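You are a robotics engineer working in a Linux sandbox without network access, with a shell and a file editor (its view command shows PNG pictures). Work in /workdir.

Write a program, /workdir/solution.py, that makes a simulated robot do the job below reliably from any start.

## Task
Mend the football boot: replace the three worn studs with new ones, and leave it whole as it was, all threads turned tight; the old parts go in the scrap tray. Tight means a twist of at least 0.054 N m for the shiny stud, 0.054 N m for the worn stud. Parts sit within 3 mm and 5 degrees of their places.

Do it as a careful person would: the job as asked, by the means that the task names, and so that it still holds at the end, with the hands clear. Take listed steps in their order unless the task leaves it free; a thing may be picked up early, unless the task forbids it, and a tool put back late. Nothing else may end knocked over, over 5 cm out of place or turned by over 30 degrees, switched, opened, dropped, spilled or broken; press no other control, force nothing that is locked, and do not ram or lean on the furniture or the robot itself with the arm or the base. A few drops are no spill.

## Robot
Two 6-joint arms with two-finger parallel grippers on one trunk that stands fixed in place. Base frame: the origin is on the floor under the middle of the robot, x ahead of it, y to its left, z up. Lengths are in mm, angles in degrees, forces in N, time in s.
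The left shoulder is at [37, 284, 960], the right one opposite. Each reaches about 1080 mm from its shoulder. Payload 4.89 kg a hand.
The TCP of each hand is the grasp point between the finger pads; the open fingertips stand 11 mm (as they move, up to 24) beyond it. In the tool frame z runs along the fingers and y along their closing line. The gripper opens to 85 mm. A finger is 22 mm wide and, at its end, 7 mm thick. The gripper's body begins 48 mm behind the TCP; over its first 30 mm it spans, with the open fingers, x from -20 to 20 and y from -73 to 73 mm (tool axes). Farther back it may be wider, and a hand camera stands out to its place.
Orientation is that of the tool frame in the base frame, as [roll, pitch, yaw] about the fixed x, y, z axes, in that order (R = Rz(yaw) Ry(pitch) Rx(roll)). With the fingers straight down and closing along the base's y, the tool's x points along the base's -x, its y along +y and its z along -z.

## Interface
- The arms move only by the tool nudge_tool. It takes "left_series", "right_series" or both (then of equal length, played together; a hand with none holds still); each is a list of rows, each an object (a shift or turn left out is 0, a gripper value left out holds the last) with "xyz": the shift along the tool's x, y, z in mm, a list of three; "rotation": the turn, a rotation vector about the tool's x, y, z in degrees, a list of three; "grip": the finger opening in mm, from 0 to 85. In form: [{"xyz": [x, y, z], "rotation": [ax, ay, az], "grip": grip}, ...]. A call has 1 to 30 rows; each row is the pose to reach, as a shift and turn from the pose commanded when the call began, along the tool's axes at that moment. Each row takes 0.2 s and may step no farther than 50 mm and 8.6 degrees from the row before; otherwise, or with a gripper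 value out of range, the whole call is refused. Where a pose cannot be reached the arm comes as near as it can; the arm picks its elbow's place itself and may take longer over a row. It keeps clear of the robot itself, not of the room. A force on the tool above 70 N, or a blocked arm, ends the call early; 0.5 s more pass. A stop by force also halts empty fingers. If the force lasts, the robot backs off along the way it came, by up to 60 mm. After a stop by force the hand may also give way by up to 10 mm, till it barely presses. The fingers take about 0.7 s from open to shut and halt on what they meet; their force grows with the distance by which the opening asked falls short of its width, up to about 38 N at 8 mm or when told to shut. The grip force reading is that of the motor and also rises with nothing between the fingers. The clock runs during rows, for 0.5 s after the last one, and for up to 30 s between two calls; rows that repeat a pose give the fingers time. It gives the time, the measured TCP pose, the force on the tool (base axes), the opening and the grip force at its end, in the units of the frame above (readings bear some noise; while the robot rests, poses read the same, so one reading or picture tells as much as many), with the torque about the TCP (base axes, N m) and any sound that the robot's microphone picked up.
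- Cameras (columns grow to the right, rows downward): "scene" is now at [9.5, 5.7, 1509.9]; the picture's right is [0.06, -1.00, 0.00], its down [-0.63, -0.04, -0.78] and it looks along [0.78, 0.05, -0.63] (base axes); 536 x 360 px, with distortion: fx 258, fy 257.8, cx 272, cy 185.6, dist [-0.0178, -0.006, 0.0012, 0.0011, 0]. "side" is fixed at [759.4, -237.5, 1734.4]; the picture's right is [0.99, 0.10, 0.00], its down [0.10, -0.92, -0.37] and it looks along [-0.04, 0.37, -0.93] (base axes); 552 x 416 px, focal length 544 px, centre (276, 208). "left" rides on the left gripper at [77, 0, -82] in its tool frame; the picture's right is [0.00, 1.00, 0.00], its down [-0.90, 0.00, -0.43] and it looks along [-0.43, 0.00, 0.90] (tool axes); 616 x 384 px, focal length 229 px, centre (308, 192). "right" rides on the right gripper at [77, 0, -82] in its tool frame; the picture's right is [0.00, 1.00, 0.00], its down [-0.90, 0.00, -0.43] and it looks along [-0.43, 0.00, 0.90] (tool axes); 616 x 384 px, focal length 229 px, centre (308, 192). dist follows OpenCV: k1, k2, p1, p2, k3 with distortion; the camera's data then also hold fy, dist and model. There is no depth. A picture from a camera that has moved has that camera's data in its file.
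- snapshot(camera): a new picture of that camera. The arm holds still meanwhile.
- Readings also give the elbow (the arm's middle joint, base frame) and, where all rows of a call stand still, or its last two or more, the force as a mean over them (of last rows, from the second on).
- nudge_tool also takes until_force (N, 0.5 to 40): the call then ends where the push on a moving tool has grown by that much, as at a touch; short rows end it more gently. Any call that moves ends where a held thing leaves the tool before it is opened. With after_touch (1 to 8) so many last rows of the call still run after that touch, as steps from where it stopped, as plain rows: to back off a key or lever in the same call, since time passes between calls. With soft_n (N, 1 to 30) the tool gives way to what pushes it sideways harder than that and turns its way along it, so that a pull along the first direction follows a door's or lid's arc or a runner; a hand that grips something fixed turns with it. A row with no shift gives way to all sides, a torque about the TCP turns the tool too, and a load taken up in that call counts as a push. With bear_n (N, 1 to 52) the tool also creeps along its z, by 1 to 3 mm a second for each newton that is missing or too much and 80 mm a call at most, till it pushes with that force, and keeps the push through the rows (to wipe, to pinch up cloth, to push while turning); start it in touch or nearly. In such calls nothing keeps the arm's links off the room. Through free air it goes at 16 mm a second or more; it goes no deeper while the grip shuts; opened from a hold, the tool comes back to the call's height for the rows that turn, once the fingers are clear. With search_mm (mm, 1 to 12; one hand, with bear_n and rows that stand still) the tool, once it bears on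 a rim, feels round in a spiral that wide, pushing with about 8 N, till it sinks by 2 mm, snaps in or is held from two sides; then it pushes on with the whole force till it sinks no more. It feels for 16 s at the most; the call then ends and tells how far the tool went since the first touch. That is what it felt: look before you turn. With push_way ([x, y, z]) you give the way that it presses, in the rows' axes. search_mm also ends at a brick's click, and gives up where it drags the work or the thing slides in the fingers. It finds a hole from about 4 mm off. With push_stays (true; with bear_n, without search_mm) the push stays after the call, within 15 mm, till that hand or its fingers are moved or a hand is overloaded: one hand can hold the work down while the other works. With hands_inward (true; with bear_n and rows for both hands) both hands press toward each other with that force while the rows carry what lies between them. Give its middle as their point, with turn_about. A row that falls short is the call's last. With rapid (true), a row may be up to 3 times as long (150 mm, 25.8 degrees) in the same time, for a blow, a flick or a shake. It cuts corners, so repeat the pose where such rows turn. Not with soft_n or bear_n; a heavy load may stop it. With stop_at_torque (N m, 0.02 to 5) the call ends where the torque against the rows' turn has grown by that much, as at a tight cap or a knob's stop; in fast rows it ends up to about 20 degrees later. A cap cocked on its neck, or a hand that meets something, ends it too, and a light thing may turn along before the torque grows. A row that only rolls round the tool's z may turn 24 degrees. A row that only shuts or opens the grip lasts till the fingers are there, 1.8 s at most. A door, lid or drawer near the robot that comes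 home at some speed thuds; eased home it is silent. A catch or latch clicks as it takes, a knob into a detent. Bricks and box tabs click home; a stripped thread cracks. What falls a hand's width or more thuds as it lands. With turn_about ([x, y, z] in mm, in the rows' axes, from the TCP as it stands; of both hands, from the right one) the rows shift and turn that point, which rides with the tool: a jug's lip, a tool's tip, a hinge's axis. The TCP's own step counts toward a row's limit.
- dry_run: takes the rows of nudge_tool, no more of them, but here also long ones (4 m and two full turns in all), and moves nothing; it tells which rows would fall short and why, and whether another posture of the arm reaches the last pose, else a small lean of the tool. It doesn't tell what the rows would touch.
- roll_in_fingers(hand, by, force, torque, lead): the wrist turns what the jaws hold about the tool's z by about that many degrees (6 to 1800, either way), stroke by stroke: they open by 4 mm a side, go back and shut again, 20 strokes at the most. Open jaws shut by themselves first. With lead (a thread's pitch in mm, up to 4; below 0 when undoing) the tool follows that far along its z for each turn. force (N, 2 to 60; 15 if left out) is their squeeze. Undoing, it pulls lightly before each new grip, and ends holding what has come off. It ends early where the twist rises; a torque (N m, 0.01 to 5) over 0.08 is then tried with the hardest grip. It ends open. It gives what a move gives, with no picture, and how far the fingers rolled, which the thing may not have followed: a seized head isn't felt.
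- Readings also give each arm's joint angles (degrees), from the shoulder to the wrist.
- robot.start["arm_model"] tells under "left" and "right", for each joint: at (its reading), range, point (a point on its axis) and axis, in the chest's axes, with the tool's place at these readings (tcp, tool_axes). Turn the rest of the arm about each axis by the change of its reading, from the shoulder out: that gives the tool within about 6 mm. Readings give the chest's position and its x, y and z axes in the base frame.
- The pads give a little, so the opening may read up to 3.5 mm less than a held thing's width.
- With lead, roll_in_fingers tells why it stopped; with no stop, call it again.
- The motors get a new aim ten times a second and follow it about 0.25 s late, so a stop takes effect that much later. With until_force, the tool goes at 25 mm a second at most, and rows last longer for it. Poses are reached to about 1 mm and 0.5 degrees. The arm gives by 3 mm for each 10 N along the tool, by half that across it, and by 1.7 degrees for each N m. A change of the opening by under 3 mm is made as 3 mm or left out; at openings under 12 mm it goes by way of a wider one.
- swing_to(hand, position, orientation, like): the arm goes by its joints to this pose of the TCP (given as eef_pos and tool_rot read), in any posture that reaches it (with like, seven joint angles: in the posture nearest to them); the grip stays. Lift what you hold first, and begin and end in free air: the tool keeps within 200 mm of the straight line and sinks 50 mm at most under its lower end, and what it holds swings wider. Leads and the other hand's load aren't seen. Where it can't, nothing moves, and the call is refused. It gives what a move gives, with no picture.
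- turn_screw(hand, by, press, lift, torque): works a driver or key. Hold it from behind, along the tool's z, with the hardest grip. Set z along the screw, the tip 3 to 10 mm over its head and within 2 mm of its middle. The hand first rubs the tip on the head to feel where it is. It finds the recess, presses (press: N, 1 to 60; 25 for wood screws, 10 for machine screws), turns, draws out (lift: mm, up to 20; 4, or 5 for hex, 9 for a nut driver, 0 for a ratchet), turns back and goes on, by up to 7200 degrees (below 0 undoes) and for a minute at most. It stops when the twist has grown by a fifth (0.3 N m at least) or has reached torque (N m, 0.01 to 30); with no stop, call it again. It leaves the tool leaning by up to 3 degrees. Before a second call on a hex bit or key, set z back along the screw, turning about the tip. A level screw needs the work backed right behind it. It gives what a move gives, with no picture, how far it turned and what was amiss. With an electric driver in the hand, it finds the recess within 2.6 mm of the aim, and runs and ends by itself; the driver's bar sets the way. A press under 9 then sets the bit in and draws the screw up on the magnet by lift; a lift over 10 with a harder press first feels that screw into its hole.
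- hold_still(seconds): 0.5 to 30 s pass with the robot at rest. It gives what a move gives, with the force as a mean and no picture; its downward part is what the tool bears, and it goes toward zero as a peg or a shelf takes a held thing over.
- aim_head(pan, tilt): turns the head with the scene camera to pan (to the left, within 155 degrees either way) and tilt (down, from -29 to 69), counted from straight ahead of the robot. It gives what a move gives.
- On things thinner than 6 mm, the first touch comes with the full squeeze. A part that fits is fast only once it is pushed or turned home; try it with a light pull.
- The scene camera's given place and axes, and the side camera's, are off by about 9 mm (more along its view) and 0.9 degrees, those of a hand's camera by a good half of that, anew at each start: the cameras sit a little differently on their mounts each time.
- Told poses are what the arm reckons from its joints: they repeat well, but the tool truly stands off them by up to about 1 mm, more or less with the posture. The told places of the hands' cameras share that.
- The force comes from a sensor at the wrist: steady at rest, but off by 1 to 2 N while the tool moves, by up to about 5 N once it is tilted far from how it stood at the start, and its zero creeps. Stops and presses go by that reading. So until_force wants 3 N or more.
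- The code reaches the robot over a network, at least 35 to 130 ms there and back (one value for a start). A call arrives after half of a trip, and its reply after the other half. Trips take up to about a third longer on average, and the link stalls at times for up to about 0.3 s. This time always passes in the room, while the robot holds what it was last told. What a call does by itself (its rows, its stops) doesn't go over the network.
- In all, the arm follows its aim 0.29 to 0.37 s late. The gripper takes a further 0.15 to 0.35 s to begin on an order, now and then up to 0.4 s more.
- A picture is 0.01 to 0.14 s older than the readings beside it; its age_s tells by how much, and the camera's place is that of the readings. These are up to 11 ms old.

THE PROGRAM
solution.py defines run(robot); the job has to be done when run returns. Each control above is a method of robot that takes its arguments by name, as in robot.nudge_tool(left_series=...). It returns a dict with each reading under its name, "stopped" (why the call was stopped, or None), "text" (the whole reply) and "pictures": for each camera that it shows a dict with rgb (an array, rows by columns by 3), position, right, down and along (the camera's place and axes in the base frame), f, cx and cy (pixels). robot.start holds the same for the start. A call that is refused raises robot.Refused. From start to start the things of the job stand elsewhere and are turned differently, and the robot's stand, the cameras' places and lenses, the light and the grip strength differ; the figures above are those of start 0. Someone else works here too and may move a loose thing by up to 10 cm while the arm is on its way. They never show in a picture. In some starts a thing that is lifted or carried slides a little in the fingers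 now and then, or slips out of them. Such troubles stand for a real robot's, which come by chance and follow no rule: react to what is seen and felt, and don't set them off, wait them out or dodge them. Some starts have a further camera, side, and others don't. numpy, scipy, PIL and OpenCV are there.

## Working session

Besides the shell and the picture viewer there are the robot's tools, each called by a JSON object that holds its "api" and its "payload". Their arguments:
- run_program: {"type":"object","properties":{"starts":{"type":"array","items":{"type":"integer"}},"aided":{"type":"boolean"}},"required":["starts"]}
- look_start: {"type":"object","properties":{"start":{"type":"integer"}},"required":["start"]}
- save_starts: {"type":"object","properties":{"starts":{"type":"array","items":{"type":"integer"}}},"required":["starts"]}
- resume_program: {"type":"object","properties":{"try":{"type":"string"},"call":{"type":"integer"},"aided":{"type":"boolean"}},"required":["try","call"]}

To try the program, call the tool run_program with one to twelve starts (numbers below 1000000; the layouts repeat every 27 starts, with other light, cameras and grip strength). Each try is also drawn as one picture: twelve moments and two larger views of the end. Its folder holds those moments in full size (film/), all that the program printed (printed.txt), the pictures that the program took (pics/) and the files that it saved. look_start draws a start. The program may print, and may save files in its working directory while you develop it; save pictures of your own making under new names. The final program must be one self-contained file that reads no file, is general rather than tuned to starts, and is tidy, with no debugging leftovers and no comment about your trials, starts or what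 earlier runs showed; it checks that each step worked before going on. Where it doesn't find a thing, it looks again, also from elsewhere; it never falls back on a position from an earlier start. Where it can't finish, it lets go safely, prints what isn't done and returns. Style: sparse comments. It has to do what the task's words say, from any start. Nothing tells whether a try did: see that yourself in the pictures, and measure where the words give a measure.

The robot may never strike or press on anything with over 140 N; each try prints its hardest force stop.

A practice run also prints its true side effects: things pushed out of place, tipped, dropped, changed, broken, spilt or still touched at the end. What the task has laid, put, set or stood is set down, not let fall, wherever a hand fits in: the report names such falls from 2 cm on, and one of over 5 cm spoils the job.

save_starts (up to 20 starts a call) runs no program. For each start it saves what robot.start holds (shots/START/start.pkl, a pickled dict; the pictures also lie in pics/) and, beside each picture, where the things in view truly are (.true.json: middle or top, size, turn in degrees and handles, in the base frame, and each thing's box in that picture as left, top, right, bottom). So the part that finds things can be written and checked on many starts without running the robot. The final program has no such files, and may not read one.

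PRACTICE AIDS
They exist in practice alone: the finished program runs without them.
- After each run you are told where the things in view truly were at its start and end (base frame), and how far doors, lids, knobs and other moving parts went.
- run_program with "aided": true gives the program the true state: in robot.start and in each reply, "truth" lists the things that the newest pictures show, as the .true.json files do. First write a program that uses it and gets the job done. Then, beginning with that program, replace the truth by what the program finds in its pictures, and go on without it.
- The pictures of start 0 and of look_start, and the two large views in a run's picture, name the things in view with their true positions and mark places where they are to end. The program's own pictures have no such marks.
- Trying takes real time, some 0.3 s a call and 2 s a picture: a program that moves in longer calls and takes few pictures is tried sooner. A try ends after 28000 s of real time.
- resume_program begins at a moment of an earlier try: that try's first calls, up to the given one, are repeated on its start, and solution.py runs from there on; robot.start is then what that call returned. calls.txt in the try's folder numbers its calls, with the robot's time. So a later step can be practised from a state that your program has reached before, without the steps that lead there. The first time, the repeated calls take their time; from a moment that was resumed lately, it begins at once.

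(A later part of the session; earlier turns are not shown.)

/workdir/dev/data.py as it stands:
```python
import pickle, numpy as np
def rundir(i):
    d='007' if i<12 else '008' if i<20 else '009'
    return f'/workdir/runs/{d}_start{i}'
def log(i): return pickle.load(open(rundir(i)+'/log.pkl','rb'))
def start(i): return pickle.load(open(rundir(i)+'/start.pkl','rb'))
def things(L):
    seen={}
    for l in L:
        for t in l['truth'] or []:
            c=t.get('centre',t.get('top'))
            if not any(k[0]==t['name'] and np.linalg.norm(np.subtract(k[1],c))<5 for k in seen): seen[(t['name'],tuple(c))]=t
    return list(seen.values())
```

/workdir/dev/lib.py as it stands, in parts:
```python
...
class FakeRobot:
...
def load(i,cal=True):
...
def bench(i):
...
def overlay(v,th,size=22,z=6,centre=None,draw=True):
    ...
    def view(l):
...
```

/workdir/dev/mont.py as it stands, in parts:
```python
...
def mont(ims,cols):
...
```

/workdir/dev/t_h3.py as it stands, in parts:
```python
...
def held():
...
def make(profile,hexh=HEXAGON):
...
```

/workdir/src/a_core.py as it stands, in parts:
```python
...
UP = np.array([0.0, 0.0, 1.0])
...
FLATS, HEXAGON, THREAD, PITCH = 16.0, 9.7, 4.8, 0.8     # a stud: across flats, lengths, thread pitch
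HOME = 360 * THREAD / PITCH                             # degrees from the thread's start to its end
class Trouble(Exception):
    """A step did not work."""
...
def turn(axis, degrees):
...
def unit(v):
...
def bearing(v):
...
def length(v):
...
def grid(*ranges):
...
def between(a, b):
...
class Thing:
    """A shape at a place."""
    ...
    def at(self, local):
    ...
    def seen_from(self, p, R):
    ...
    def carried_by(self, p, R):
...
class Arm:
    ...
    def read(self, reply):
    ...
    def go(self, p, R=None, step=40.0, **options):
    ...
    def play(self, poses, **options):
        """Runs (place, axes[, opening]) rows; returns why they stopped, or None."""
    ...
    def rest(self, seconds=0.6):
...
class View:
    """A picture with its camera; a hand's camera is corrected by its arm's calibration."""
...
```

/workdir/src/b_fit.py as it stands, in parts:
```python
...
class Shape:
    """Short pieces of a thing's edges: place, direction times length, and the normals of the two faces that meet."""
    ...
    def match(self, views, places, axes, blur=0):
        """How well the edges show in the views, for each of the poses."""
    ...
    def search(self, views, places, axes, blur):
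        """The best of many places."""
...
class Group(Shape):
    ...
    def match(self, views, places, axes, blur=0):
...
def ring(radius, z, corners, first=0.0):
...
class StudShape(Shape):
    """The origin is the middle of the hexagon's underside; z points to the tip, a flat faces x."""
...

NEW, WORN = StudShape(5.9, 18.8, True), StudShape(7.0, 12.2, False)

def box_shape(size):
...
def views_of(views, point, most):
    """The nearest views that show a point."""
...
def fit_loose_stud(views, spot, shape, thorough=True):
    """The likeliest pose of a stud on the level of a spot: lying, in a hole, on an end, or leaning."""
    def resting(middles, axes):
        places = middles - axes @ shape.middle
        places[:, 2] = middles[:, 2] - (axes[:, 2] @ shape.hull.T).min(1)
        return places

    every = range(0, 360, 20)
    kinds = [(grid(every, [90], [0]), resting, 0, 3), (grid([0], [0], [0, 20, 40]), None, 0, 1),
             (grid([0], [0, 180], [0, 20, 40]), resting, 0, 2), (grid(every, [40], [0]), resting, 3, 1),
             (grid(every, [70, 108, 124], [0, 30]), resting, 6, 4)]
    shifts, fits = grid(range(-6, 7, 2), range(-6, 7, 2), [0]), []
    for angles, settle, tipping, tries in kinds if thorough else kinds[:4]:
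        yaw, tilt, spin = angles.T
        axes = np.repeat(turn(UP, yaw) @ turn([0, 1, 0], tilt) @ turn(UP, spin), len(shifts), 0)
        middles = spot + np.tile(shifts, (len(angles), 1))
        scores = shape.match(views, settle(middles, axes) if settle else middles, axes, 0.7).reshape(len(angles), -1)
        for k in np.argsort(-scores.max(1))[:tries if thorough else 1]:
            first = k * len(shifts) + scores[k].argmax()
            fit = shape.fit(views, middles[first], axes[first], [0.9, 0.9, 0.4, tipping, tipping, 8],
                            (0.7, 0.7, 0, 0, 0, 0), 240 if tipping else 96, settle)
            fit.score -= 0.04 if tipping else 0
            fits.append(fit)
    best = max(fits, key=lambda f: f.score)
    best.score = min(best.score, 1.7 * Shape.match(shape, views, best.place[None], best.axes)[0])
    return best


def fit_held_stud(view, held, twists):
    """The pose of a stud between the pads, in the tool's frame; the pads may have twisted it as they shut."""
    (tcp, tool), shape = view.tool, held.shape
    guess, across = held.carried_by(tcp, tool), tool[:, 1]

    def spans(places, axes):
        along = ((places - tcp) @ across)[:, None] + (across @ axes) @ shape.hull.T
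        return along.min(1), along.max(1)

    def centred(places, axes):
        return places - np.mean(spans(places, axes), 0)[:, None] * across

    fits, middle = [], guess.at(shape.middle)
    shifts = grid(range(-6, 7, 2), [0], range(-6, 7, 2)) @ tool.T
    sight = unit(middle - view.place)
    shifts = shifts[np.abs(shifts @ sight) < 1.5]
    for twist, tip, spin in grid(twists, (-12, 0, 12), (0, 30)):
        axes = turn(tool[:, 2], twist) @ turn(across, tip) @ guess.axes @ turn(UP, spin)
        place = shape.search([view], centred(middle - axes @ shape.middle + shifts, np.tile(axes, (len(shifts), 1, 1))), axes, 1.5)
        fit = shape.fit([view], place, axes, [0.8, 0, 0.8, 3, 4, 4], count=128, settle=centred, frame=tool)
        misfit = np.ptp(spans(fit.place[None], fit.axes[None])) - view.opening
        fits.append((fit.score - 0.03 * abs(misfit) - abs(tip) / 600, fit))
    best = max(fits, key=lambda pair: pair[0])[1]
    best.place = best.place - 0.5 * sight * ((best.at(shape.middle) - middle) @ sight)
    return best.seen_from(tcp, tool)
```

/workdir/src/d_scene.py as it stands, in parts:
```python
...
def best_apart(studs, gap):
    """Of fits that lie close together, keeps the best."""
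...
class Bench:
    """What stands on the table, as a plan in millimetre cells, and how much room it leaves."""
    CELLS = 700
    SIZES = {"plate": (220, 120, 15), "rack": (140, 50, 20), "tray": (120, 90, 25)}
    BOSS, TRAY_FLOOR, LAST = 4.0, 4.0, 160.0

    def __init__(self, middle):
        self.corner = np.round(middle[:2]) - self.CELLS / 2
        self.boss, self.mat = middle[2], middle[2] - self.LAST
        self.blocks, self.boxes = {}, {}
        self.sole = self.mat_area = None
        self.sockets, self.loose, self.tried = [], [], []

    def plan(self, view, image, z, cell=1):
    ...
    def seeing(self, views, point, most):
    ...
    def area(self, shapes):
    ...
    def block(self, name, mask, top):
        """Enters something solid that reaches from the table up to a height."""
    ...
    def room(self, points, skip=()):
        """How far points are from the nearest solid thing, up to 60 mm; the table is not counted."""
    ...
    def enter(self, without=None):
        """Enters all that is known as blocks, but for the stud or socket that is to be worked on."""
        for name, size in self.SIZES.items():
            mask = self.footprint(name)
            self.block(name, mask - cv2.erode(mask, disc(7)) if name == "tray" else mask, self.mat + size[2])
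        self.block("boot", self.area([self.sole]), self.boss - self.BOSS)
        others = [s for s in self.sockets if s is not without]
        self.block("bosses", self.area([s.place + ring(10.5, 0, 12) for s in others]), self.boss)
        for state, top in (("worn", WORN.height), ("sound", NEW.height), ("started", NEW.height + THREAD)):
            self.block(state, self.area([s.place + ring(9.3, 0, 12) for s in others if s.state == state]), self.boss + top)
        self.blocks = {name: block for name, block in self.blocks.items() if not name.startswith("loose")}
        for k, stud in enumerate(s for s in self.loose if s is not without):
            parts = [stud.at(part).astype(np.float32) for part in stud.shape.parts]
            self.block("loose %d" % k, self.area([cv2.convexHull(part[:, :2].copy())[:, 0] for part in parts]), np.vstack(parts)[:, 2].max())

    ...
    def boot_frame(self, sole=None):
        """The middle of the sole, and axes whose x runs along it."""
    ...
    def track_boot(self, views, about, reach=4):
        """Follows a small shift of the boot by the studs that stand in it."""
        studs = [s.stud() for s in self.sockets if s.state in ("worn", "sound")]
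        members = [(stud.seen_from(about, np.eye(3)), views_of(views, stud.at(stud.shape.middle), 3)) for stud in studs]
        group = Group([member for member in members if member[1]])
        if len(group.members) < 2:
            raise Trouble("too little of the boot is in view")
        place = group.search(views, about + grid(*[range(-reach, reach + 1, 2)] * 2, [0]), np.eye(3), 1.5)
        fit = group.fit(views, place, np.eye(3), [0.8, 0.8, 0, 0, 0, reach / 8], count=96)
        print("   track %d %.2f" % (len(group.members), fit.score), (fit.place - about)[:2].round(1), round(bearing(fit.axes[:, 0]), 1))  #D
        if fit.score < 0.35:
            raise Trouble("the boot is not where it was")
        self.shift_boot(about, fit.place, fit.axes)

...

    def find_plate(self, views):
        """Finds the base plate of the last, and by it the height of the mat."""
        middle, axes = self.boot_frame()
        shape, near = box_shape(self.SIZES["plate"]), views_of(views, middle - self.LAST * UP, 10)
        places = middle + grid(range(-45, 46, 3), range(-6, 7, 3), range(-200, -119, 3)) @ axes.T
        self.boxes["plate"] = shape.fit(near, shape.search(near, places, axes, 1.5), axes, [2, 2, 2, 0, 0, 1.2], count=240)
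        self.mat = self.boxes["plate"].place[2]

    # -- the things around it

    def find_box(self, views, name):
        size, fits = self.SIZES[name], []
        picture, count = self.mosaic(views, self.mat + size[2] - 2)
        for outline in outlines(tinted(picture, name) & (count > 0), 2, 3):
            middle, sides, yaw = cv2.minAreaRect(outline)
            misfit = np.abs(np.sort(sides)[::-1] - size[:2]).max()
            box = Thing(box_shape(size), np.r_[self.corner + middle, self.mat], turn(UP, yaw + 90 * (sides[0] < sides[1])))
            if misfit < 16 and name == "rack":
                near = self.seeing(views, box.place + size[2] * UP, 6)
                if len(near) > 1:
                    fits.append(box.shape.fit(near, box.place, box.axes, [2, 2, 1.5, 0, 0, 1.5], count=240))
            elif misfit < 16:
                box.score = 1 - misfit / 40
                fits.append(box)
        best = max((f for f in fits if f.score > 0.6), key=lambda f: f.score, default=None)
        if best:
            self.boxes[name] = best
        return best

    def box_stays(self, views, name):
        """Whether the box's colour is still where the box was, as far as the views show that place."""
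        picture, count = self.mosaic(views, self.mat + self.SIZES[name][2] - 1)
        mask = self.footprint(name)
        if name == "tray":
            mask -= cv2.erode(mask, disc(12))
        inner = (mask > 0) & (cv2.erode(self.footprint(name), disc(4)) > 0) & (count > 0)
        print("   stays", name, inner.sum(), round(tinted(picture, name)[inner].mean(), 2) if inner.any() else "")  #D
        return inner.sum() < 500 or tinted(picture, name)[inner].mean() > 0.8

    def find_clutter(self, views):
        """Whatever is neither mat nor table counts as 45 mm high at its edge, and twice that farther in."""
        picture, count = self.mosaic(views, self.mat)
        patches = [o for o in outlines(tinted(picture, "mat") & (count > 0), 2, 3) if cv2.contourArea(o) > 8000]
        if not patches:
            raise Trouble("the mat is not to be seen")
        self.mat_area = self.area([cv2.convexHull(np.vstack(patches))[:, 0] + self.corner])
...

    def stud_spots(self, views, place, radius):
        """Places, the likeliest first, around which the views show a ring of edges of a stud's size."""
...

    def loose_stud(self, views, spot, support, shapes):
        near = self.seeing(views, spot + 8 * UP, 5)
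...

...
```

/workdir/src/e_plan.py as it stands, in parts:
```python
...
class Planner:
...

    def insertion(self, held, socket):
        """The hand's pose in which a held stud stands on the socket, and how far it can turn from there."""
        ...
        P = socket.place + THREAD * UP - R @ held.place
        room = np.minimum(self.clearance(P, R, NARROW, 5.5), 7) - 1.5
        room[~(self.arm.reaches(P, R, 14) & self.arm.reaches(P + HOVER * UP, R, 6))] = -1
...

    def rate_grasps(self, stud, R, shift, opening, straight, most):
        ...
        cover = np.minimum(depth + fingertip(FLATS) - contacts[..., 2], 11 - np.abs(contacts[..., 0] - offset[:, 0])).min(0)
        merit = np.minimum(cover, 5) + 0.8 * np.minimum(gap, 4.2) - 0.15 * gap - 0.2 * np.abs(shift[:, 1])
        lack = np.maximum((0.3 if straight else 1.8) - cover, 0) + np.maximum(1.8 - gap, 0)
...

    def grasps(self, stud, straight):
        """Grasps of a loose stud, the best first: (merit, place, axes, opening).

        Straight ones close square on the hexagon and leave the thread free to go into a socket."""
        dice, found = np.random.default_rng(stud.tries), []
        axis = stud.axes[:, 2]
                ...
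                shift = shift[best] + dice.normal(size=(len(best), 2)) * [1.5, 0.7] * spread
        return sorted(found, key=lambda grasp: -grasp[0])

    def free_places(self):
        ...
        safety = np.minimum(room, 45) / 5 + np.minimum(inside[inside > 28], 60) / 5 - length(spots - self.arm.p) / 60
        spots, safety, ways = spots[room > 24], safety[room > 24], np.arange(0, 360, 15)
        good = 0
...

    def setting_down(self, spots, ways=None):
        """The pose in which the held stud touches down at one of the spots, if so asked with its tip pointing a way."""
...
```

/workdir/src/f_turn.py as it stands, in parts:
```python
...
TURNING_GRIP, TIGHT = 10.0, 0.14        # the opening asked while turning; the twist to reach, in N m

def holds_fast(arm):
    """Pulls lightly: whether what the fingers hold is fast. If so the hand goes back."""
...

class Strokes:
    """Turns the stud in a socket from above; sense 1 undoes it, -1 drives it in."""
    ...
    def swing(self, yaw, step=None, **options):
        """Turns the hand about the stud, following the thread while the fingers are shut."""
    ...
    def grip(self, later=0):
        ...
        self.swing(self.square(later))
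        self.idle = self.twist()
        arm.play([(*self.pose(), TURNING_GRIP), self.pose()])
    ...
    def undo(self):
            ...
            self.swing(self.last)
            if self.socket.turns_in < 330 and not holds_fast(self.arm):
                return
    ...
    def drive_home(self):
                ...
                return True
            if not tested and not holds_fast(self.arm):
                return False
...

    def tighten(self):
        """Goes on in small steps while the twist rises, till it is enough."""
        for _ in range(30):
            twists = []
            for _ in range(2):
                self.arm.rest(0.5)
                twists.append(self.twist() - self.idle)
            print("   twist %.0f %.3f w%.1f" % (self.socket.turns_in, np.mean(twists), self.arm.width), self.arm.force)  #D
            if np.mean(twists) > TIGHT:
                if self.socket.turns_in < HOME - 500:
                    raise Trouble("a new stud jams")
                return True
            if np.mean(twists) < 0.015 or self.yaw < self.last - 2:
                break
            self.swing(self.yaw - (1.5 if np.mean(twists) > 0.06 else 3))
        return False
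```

```bash
cd /workdir/dev && cat > t_l2.py <<'E'
from lib import *
import t_h3
def close():
    out=[]
    for V,t in pickle.load(open('close.pkl','rb')):
        W=[]
        for d in V:
            v=View.__new__(View); v.__dict__.update(d); v.arm=True; W.append(v)
        out.append((W,t))
    return out
def level(t):
    c=t['centre']; return 898 if c[2]>880 else 761 if c[2]>765 else 745 if c[1]>120 and c[0]>760 else 741
if __name__=='__main__':
    G=close(); ims=[]
    shapes=[('old',NEW),('rnd',t_h3.make([(7.5,9.7),(5.9,17.6),(4.8,19.0)])),('small',StudShape(5.5,18.4,True)),('worn',WORN)]
    R={n:[] for n,_ in shapes}
    for V,t in G:
        c=np.array(t['centre']); spot=np.r_[c[:2]+[1,-1],level(t)]; o=''
        for n,sh in shapes:
            f=fit_loose_stud(V,spot,sh); e=f.at([0,0,7 if sh.shiny else 3.7])-c
            o+=' | %s %.2f e%.2f %s t%.0f'%(n,f.score,Shape.match(sh,V,f.place[None],f.axes)[0],e.round(1),between(f.axes[:,2],UP))
            if sh.shiny==(t['name'][0]=='s'): R[n].append([f.score,length(e[:2]),abs(between(f.axes[:,2],UP)-t['tilt'])])
            if n=='old' and t['tilt']==0 and t['name'][0]=='s': ims+=[overlay(v,f,24,6,draw=d) for v in V for d in (False,True)]
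        print(t['name'][0],t['tilt'],o,flush=True)
    for n in R: print(n,np.mean(R[n],0))
    cv2.imwrite('/workdir/v/m.png',mont(ims,6))
E
time python t_l2.py
```

```text
s 90  | old 1.03 e0.85 [-0.4 -0.8  0.8] t90 | rnd 1.11 e0.94 [-0.5 -0.8  0.8] t90 | small 1.04 e0.87 [-0.5 -0.8  0.7] t90 | worn 0.43 e0.63 [ 0.7 -0.6  0.3] t90
s 90  | old 0.80 e0.66 [-0.3 -0.6  0.8] t90 | rnd 0.88 e0.73 [-0.3 -0.5  0.7] t90 | small 0.81 e0.66 [-0.4 -0.5  0.5] t90 | worn 0.33 e0.41 [0.7 3.9 1. ] t90
s 90  | old 0.98 e0.77 [-0.1  0.2  0.1] t90 | rnd 1.02 e0.81 [-0.1  0.2  0.2] t90 | small 1.02 e0.86 [-0.   0.2  0.2] t91 | worn 0.41 e0.67 [0.8 0.  0.3] t90
s 106  | old 1.03 e0.85 [-0.2  0.9 -0.2] t105 | rnd 1.06 e0.88 [-0.2  0.9 -0.2] t106 | small 1.07 e0.90 [-0.2  0.8 -0.4] t105 | worn 0.48 e0.73 [1.2 3.5 0.7] t105
s 90  | old 1.00 e0.78 [-0.1 -0.4  0.4] t90 | rnd 1.05 e0.83 [-0.1 -0.3  0.4] t90 | small 1.04 e0.83 [-0.1 -0.3  0.4] t90 | worn 0.45 e0.69 [ 0.8 -0.6  0.3] t90
s 90  | old 1.02 e0.80 [-0.3 -0.4  0.2] t90 | rnd 1.07 e0.85 [-0.3 -0.5  0.2] t90 | small 1.07 e0.86 [-0.4 -0.4  0.2] t90 | worn 0.54 e0.72 [ 0.5 -0.9  0.2] t90
s 166  | old 0.97 e0.72 [-2.1  0.9 -1.4] t180 | rnd 0.97 e0.71 [-2.2  0.8 -1.3] t180 | small 0.97 e0.72 [-2.1  0.9 -1.4] t180 | worn 0.39 e0.61 [-2.4  1.2 -1.7] t0
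s 105  | old 0.87 e0.70 [-0.4 -0.5 -0.3] t104 | rnd 0.92 e0.75 [-0.4 -0.5 -0.4] t104 | small 0.91 e0.76 [-0.3 -0.6 -0.2] t106 | worn 0.38 e0.68 [ 0.4 -0.9 -0.1] t75
s 90  | old 1.05 e0.83 [0.5 0.3 0.7] t90 | rnd 1.08 e0.86 [0.5 0.3 0.7] t90 | small 1.10 e0.89 [0.4 0.4 0.7] t90 | worn 0.41 e0.64 [1.2 0.2 0.5] t90
s 90  | old 0.93 e0.72 [-0.3 -0.6 -0.3] t94 | rnd 0.99 e0.76 [-0.4 -0.3 -0.2] t90 | small 0.96 e0.73 [-0.5 -0.3 -0.2] t90 | worn 0.36 e0.61 [ 0.4 -0.7 -0.4] t90
w 0  | old 0.45 e0.56 [-2.4 -1.3  1.5] t70 | rnd 0.52 e0.63 [-2.4 -1.3  1.6] t69 | small 0.49 e0.61 [-1.9 -1.2  1.1] t70 | worn 0.81 e0.83 [-0.6 -1.  -1. ] t0
s 90  | old 0.94 e0.71 [-0.  -0.6  0.5] t90 | rnd 0.99 e0.76 [ 0.  -0.5  0.7] t90 | small 0.99 e0.77 [-0.  -0.4  0.5] t90 | worn 0.40 e0.65 [ 0.6 -0.7  0.6] t90
w 0  | old 0.48 e0.62 [-0.8 -0.4  2.6] t0 | rnd 0.63 e0.77 [-0.8 -0.5  2.6] t0 | small 0.51 e0.63 [-0.9 -0.5  2.5] t0 | worn 1.05 e0.95 [-0.9 -0.5 -0.2] t0
w 40  | old 0.54 e0.70 [ 1.5 -1.   2.9] t32 | rnd 0.69 e0.87 [ 1.6 -0.6  2.9] t34 | small 0.60 e0.76 [ 1.6 -0.6  2.7] t33 | worn 1.01 e0.92 [-0.4 -1.1 -0.1] t38
w 40  | old 0.68 e0.82 [-2.4 -1.1  2.1] t37 | rnd 0.86 e1.00 [-2.5 -1.1  2.2] t37 | small 0.71 e0.84 [-2.5 -1.1  2.2] t37 | worn 1.28 e1.15 [-0.7 -0.4 -0.3] t37
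s 0  | old 0.85 e0.73 [ 0.1  0.1 -1. ] t0 | rnd 0.86 e0.73 [ 0.1 -0.  -0.7] t0 | small 0.86 e0.74 [ 0.2 -0.1 -1. ] t0 | worn 0.60 e0.54 [-0.4  0.1 -0.5] t180
s 0  | old 0.80 e0.68 [-0.9  0.6 -0.4] t0 | rnd 0.83 e0.71 [-1.   0.4  0.1] t0 | small 0.80 e0.69 [-1.   0.3 -0. ] t0 | worn 0.63 e0.54 [-1.4  0.2  0.1] t180
s 40  | old 0.90 e0.78 [-0.4  0.3 -0.4] t38 | rnd 1.00 e0.88 [-0.5  0.2 -0.1] t36 | small 0.96 e0.84 [-0.4  0.2 -0.1] t37 | worn 0.43 e0.70 [ 1.4 -0.1 -2.7] t36
s 40  | old 0.81 e0.71 [-0.3  0.5 -0.6] t38 | rnd 0.93 e0.82 [-0.4  0.5 -0.4] t39 | small 0.91 e0.81 [-0.4  0.5 -0.5] t40 | worn 0.20 e0.44 [-3.3  1.1 -1.6] t0
s 90  | old 1.04 e0.87 [-1.5  0.9 -0. ] t96 | rnd 1.05 e0.88 [-1.5  0.9 -0.2] t97 | small 1.02 e0.86 [-1.5  0.9 -0. ] t96 | worn 0.43 e0.63 [-1.5  1.1 -0. ] t90
w 0  | old 0.50 e0.64 [ 0.3 -0.1 -3.2] t0 | rnd 0.61 e0.73 [ 0.5 -0.2  4.1] t0 | small 0.51 e0.62 [ 0.6 -0.2  4.2] t0 | worn 1.04 e0.91 [ 0.5 -0.2  1.3] t0
w 40  | old 0.53 e0.66 [ 2.5 -2.   4.1] t42 | rnd 0.64 e0.80 [ 2.2 -1.9  4.3] t35 | small 0.57 e0.65 [ 0.  -0.3  1.6] t131 | worn 1.03 e0.92 [ 0.7 -0.7  1.5] t35
s 90  | old 0.93 e0.75 [ 1.8 -1.9  0.4] t95 | rnd 1.00 e0.77 [ 1.6 -1.5  0.4] t90 | small 0.96 e0.77 [ 2.  -1.9  0. ] t96 | worn 0.33 e0.56 [ 2.1 -1.8  1.1] t90
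s 90  | old 0.86 e0.63 [-0.4  0.4 -0.2] t90 | rnd 0.90 e0.71 [-0.1  0.5 -0.4] t95 | small 0.90 e0.67 [-0.5  0.5 -0.3] t90 | worn 0.40 e0.63 [ 1.6 -0.2  0.1] t90
w 40  | old 0.59 e0.73 [-1.1 -1.   3.8] t39 | rnd 0.69 e0.83 [-1.2 -1.1  3.9] t37 | small 0.61 e0.74 [-1.2 -1.1  4. ] t36 | worn 1.11 e1.00 [ 0.7 -0.3  1.2] t39
w 40  | old 0.63 e0.78 [-1.1  0.6  3.1] t39 | rnd 0.74 e0.89 [-1.1  0.6  3.1] t38 | small 0.65 e0.79 [-1.1  0.5  3. ] t38 | worn 1.10 e0.99 [-0.2 -1.3  0.4] t38
w 40  | old 0.43 e0.51 [-2.6 -2.8  1.2] t118 | rnd 0.49 e0.62 [-1.2 -0.7  3.6] t39 | small 0.49 e0.57 [-2.5 -2.9  0.6] t122 | worn 1.03 e0.90 [-0.7 -1.6  0.6] t38
old [0.93 0.86 1.92]
rnd [0.98 0.83 1.82]
small [0.97 0.86 1.84]
worn [1.05 1.05 1.67]
real	1m10.471s
user	1m35.794s
sys	0m3.864s
```

```bash
cd /workdir && python - <<'E'
s=open('src/b_fit.py').read()
s=s.replace("NEW, WORN = StudShape(5.9, 18.8, True)","NEW, WORN = StudShape(5.5, 18.6, True)")
old=s[s.index("def fit_held_stud"):]
new='''def fit_held_stud(view, held, twists):
    """The pose of a stud between the pads, in the tool's frame; the pads may have twisted it as they shut.

    One picture tells little about depth and lean, so the expected pose stands unless another fits far better."""
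    (tcp, tool), shape = view.tool, held.shape
    guess, across = held.carried_by(tcp, tool), tool[:, 1]
    middle = guess.at(shape.middle)
    sight = unit(middle - view.place)
    frame = np.column_stack([unit(np.cross(across, sight)), across, unit(sight - across * (sight @ across))])

    def spans(places, axes):
        along = ((places - tcp) @ across)[:, None] + (across @ axes) @ shape.hull.T
        return along.min(1), along.max(1)

    def centred(places, axes):
        return places - np.mean(spans(places, axes), 0)[:, None] * across

    fits, shifts = [], np.arange(-8, 8.1)[:, None] * frame[:, 0]
    for twist, tip, spin in grid(twists, (0, -14, 14, -28, 28), (0, 30)):
        axes = turn(tool[:, 2], twist) @ turn(across, tip) @ guess.axes @ turn(UP, spin)
        place = shape.search([view], centred(middle - axes @ shape.middle + shifts, np.tile(axes, (len(shifts), 1, 1))), axes, 1.5)
        for loose in (0, 1) if tip == 0 else (1,):
            spread = [0.8, 0, 0.8 * loose, 3, 4 * loose, 3]
            fit = shape.fit([view], place, axes, spread, count=128, settle=centred, frame=frame)
            misfit = np.ptp(spans(fit.place[None], fit.axes[None])) - view.opening
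            slid = (fit.at(shape.middle) - middle) @ frame[:, 0]
            doubt = (DOUBT + abs(tip) / 300) * loose if abs(slid) < 2.2 else DOUBT * 0.7 + abs(tip) / 300
            fit.info = (loose, tip, round(slid, 1))  #D
            fits.append((fit.score - 0.03 * abs(misfit) - doubt, fit))
    return max(fits, key=lambda pair: pair[0])[1].seen_from(tcp, tool), max(fits, key=lambda pair: pair[0])[1].info
'''
open('src/b_fit.py','w').write(s.replace(old,new))
E
cd dev && cat > t_h4.py <<'E'
from lib import *
import lib
from t_h3 import held
S=[s for s in held() if s['shiny'] and abs(s['axis'][1])<0.1 and s['w']<19 and s['axis'][2]<-0.3]
for k,s in enumerate(S):
    t=s if s['t']['tilt']<10 else S[k+1]
    s['true']=unit(t['v'].tool[1][2]*[1,0,1]) if t['t']['tilt']<3 else unit(unit(t['v'].tool[1][2]*[1,0,1])+0*s['axis'])
rng=np.random.default_rng(1)
for D in (0,0.1,0.2,0.3):
  lib.DOUBT=D
  for slide,tipped in ((0,0),(4,0),(0,18)):
    E=[]
    for s in S:
        z=turn([0,1,0],rng.choice([-1,1])*tipped)@s['true']; x=unit(np.cross([0,1,0],z)); a=rng.uniform(0,6.28)
        h=Thing(NEW,s['c']-7*z+slide*np.array([np.cos(a),0,np.sin(a)])+rng.normal(size=3)*0.4,np.c_[x,np.cross(z,x),z])
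        f,info=fit_held_stud(s['v'],h,(0,))
        end=f.at([0,0,-4.8])-(s['c']-11.8*s['true']); 
        E.append((length(end-s['true']*(end@s['true'])),between(f.axes[:,2],s['true']),info[0],f.score))
    E=np.array(E); print(D,slide,tipped,'end err',E[:,0].round(1),'tilt',E[:,1].round().astype(int),'loose',int(E[:,2].sum()),'minscore %.2f'%E[:,3].min(),flush=True)
E
time python t_h4.py
```

```text
0 0 0 end err [1.1 2.4 0.7 0.8 2.7 1.8 2.5 3.5 0.3 0.4 2.6 0.5 3.4 0.7 0.5 0.3] tilt [ 9  9  4  3  0 21  3  7  3  5  4  6  3 11  4  4] loose 16 minscore 0.82
0 4 0 end err [1.1 2.  0.6 0.8 3.4 2.3 2.2 2.9 0.2 1.6 2.6 2.2 3.9 0.9 1.3 0.3] tilt [ 9  8  3  3  0 22  3  6  4  5  4  6  3 12  3  4] loose 14 minscore 0.81
0 0 18 end err [1.2 2.4 0.6 0.7 3.2 3.4 2.2 3.4 0.5 1.4 2.7 2.4 3.3 1.2 0.6 2.2] tilt [10  9  4  3  0 21  3  8  4  4  4  7  3 13  4  6] loose 16 minscore 0.79
0.1 0 0 end err [1.2 2.3 0.6 0.6 0.8 2.5 0.5 0.8 0.4 1.3 2.6 0.9 3.8 1.1 1.2 0.7] tilt [ 9  9  2  2  0 21  3  5  3  3  3  5  3 10  2  1] loose 6 minscore 0.78
0.1 4 0 end err [0.9 2.  0.7 0.5 3.7 3.8 1.3 2.6 0.3 2.9 2.4 0.5 3.7 2.9 0.1 0.3] tilt [9 8 3 1 0 1 4 5 3 2 3 5 3 5 4 4] loose 10 minscore 0.72
0.1 0 18 end err [1.1 2.3 0.5 0.7 3.2 3.5 2.2 2.8 0.3 1.5 2.7 0.8 3.8 0.9 0.5 0.2] tilt [ 9  9  4  3  0 21  3  5  4  4  4  6  3 11  4  4] loose 16 minscore 0.78
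0.2 0 0 end err [1.1 2.3 0.5 0.7 0.9 0.3 0.5 1.3 0.3 1.3 0.6 0.7 0.9 1.4 1.2 0.6] tilt [9 9 2 2 1 2 3 5 3 2 2 6 3 5 2 1] loose 2 minscore 0.69
0.2 4 0 end err [1.4 2.1 0.6 0.6 2.5 3.1 0.5 3.9 0.5 1.6 1.9 1.  3.1 1.1 1.3 0. ] tilt [10  8  4  3  0  1  3  4  3  2  4  6  3 10  3  3] loose 11 minscore 0.71
0.2 0 18 end err [1.1 2.2 0.7 0.7 3.  4.5 2.4 3.1 0.1 2.7 2.8 2.9 3.5 0.9 0.5 0.2] tilt [ 9  9  4  3  0 18  3  6  3  9  4  7  3 13  4  4] loose 15 minscore 0.62
0.3 0 0 end err [0.8 2.4 0.5 0.6 0.6 0.3 0.5 1.2 0.3 1.2 0.8 1.  0.8 1.5 1.2 0.6] tilt [2 9 2 2 1 3 3 5 3 3 2 5 3 5 3 1] loose 1 minscore 0.69
0.3 4 0 end err [1.  2.1 0.2 0.7 3.2 3.7 2.  1.5 0.4 2.8 2.7 2.7 4.2 2.2 1.1 0.2] tilt [ 9  8  2  3  0  3  3  6  4  2  0  6  3 10  1  2] loose 8 minscore 0.61
0.3 0 18 end err [1.2 2.4 0.3 0.7 4.  5.1 2.2 3.3 5.  3.  2.8 1.5 4.2 4.3 0.5 0.3] tilt [10  9  3  3 21 18  3  6 18 10  4 10 18 18  4  4] loose 12 minscore 0.63
real	0m25.349s
user	0m25.344s
sys	0m0.100s
```

```bash
cd /workdir && cp -r src src_v14 && python - <<'E'
import re
def sub(fn,old,new):
    s=open(fn).read(); assert s.count(old)==1,(fn,old[:60],s.count(old)); open(fn,'w').write(s.replace(old,new))
def between_(fn,a,b,new):
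    s=open(fn).read(); i=s.index(a); j=s.index(b,i) if b else len(s); open(fn,'w').write(s[:i]+new+s[j:])
B='src/b_fit.py'
between_(B,"    fits, shifts = [], np.arange(-8, 8.1)",None,'''    fits, shifts = [], np.arange(-8, 8.1)[:, None] * frame[:, 0]
    for twist, tip, spin in grid(twists, (0, -14, 14, -28, 28), (0, 30)):
        axes = turn(tool[:, 2], twist) @ turn(across, tip) @ guess.axes @ turn(UP, spin)
        places = centred(middle - axes @ shape.middle + shifts, np.tile(axes, (len(shifts), 1, 1)))
        place = shape.search([view], places, axes, 1.5)
        for free in (1,) if tip else (0, 1):
            fit = shape.fit([view], place, axes, [0.8, 0, 0.8 * free, 3, 4 * free, 3], count=128, settle=centred, frame=frame)
            misfit = np.ptp(spans(fit.place[None], fit.axes[None])) - view.opening
            slid = abs((fit.at(shape.middle) - middle) @ frame[:, 0]) > 2.2
            fits.append((fit.score - 0.03 * abs(misfit) - abs(tip) / 300 - (0.14 if slid else 0.2 * free), fit))
    return max(fits, key=lambda pair: pair[0])[1].seen_from(tcp, tool)
''')
sub(B,"[0.9, 0.9, 0.4, tipping, tipping, 8]","[0.9, 0.9, 0.5, tipping, tipping, 8]")

D='src/d_scene.py'
sub(D,"BOSS, TRAY_FLOOR, LAST = 4.0, 4.0, 160.0","BOSS, TRAY_FLOOR, LAST = 4.0, 4.0, 160.8      # heights: a socket's rim, the tray's floor, the rims over the mat")
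sub(D,"""        self.boss, self.mat = middle[2], middle[2] - self.LAST
""","""        self.boss = middle[2]
""")
sub(D,"""        self.sockets, self.loose, self.tried = [], [], []
""","""        self.sockets, self.loose, self.scrapped = [], [], []
        self.awkward, self.phantoms = [], []

    @property
    def mat(self):
        return self.boss - self.LAST
""")
sub(D,"""        self.blocks = {name: block for name, block in self.blocks.items() if not name.startswith("loose")}
""","""        scrapped = [self.boxes["tray"].at(place + np.array(ring(14, 0, 12))) for place in self.scrapped]
        self.block("scrapped", self.area(scrapped), self.mat + self.TRAY_FLOOR + FLATS)
        self.blocks = {name: block for name, block in self.blocks.items() if not name.startswith("loose")}
""")
between_(D,"        if len(group.members) < 2:","        print(\"   track",'''        if not group.members:
            raise Trouble("no stud of the boot is in view")
        place = group.search(views, about + grid(*[range(-reach, reach + 1, 2)] * 2, [0]), np.eye(3), 1.5)
        fit = group.fit(views, place, np.eye(3), [0.8, 0.8, 0, 0, 0, reach / 8 * (len(group.members) > 2)], count=96)
''')
between_(D,"    def find_plate(self","    # -- the things around it",'''    def find_plate(self, views):
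        """Finds the base plate of the last."""
        middle, axes = self.boot_frame()
        shape, near = box_shape(self.SIZES["plate"]), views_of(views, middle - self.LAST * UP, 10)
        places = middle + grid(range(-45, 46, 3), range(-6, 7, 3), [-self.LAST]) @ axes.T
        self.boxes["plate"] = shape.fit(near, shape.search(near, places, axes, 1.5), axes, [2, 2, 0, 0, 0, 1.2], count=240)

''')
sub(D,"""            box = Thing(box_shape(size), np.r_[self.corner + middle, self.mat], turn(UP, yaw + 90 * (sides[0] < sides[1])))
""","""            before = bearing(self.boxes[name].axes[:, 0]) if name in self.boxes else 0
            yaw = before + (yaw + 90 * (sides[0] < sides[1]) - before + 90) % 180 - 90
            box = Thing(box_shape(size), np.r_[self.corner + middle, self.mat], turn(UP, yaw))
""")
between_(D,"    def box_stays(self","    def find_clutter","")
between_(D,"    def loose_stud(self",None,'''    def loose_stud(self, views, spot, support):
        near = self.seeing(views, spot + 8 * UP, 5)
        shapes = [shape for shape in (NEW, WORN) if len(near) > 1 and fit_loose_stud(near, spot, shape, False).score > 0.38]
        if shapes:
            stud = self.lying(max((fit_loose_stud(near, spot, shape) for shape in shapes), key=lambda f: f.score), support, spot[2])
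            doubted = any(length(stud.middle - place) < 15 for place in self.phantoms)
            return stud if stud.score > (0.72 if doubted else 0.56) else None

    def lying(self, stud, support, level):
        stud.support, stud.level, stud.middle = support, level, stud.at(stud.shape.middle)
        stud.tries = sum(length(stud.middle - place) < 8 for place in self.awkward)
        return stud

    def find_loose(self, views, place, radius):
        """Renews what is known of the loose studs around a place."""
        found = []
        for spot, support in self.stud_spots(views, place, radius)[:int(radius / 10) + 2]:
            if all(length(spot + 8 * UP - stud.middle) > 13 or stud.score < 0.7 for stud in found):
                found += filter(None, [self.loose_stud(views, spot, support)])
        found = best_apart(found, 13)
        print("   loose", *("%s %s %s t%.0f %.2f;" % ("new" if s.shape is NEW else "worn", s.support, s.middle.round(1), between(s.axes[:, 2], UP), s.score) for s in found))  #D
        kept = [stud for stud in self.loose if length(stud.middle - place) > radius - 10
                and all(length(stud.middle - other.middle) > 13 for other in found)]
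        self.loose = kept + [stud for stud in found if stud.shape is NEW or stud.support != "tray"]
        return found
''')

P='src/e_plan.py'
sub(P,"""    def insertion(self, held, socket):""","""    def insertion(self, held, socket, margin):""")
sub(P,"NARROW, 5.5), 7) - 1.5","NARROW, 5.5), 7) - margin")
sub(P,"- 0.15 * gap - 0.2 * np.abs(shift[:, 1])","- 0.15 * gap - np.abs(shift) @ [0.1, 0.2]")
sub(P,'''    def grasps(self, stud, straight):''','''    def grasps(self, stud, straight, attempt=0):''')
sub(P,"np.random.default_rng(stud.tries), []","np.random.default_rng([stud.tries, attempt]), []")
sub(P,"""        return sorted(found, key=lambda grasp: -grasp[0])
""","""        if not (found or straight) and attempt < 3:
            return self.grasps(stud, straight, attempt + 1)
        return sorted(found, key=lambda grasp: -grasp[0])
""")
sub(P,"""        spots, safety, ways = spots[room > 24]""","""        safety -= 8 * sum(length(spots - place) < 25 for place in bench.awkward)
        spots, safety, ways = spots[room > 24]""")
sub(P,'''    def setting_down(self''','''    def tray_places(self):
        """Spots on the tray's floor, the roomiest first."""
        spots = self.bench.boxes["tray"].at(grid(range(-36, 37, 12), range(-18, 19, 9), [Bench.TRAY_FLOOR]))
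        walls, studs = (self.bench.room(spots + 5 * UP, (skip,)) for skip in ("scrapped", "tray"))
        return spots[np.argsort(-np.minimum(walls, 26) - 1.5 * np.minimum(studs, 16) - walls / 20)[:10]]

    def setting_down(self''')

T='src/f_turn.py'
between_(T,"def holds_fast","class Strokes",'''def holds_fast(arm, unloaded):
    """Pulls lightly: whether what the fingers hold is fast. If so the hand goes back."""
    p = arm.p.copy()
    for rise in (2.0, 3.5, 5.0):
        arm.play([(p + rise * UP, arm.R)] * 3)
        print("   pull %.1f: %.1f" % (rise, unloaded - arm.force[2]))  #D
        if unloaded - arm.force[2] > 3.5:
            arm.go(p)
            return True
    return False


''')
sub(T,"self.idle = self.twist()","self.idle, self.unloaded = self.twist(), arm.force[2]")
sub(T,"self.socket.turns_in < 330 and not holds_fast(self.arm)","self.socket.turns_in < 200 and not holds_fast(self.arm, self.unloaded)")
sub(T,"if not tested and not holds_fast(self.arm):","if not tested and not holds_fast(self.arm, self.unloaded):")
between_(T,"    def tighten(self)",None,'''    def tighten(self):
        """Goes on in small steps while the twist rises, till it is enough."""
        for step in range(30):
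            twist = self.twist() - self.idle
            if twist > TIGHT:
                self.arm.rest(0.5)
                twist = (twist + self.twist() - self.idle) / 2
            print("   twist %.0f %.3f w%.1f" % (self.socket.turns_in, twist, self.arm.width), self.arm.force)  #D
            if step and twist > TIGHT:
                if self.socket.turns_in < HOME - 500:
                    raise Trouble("a new stud jams")
                return True
            if step > 5 and twist < 0.02 or self.yaw < self.last - 2:
                break
            self.swing(self.yaw - (1.5 if twist > 0.04 else 2.5))
        return False
''')
E
grep -n "bench.mat =\|self.mat =" src/*.py
```

```text
src/g_job.py:113:            bench.mat = bench.boss - bench.LAST
src/g_job.py:123:                bench.mat = bench.boxes["rack"].place[2]
```

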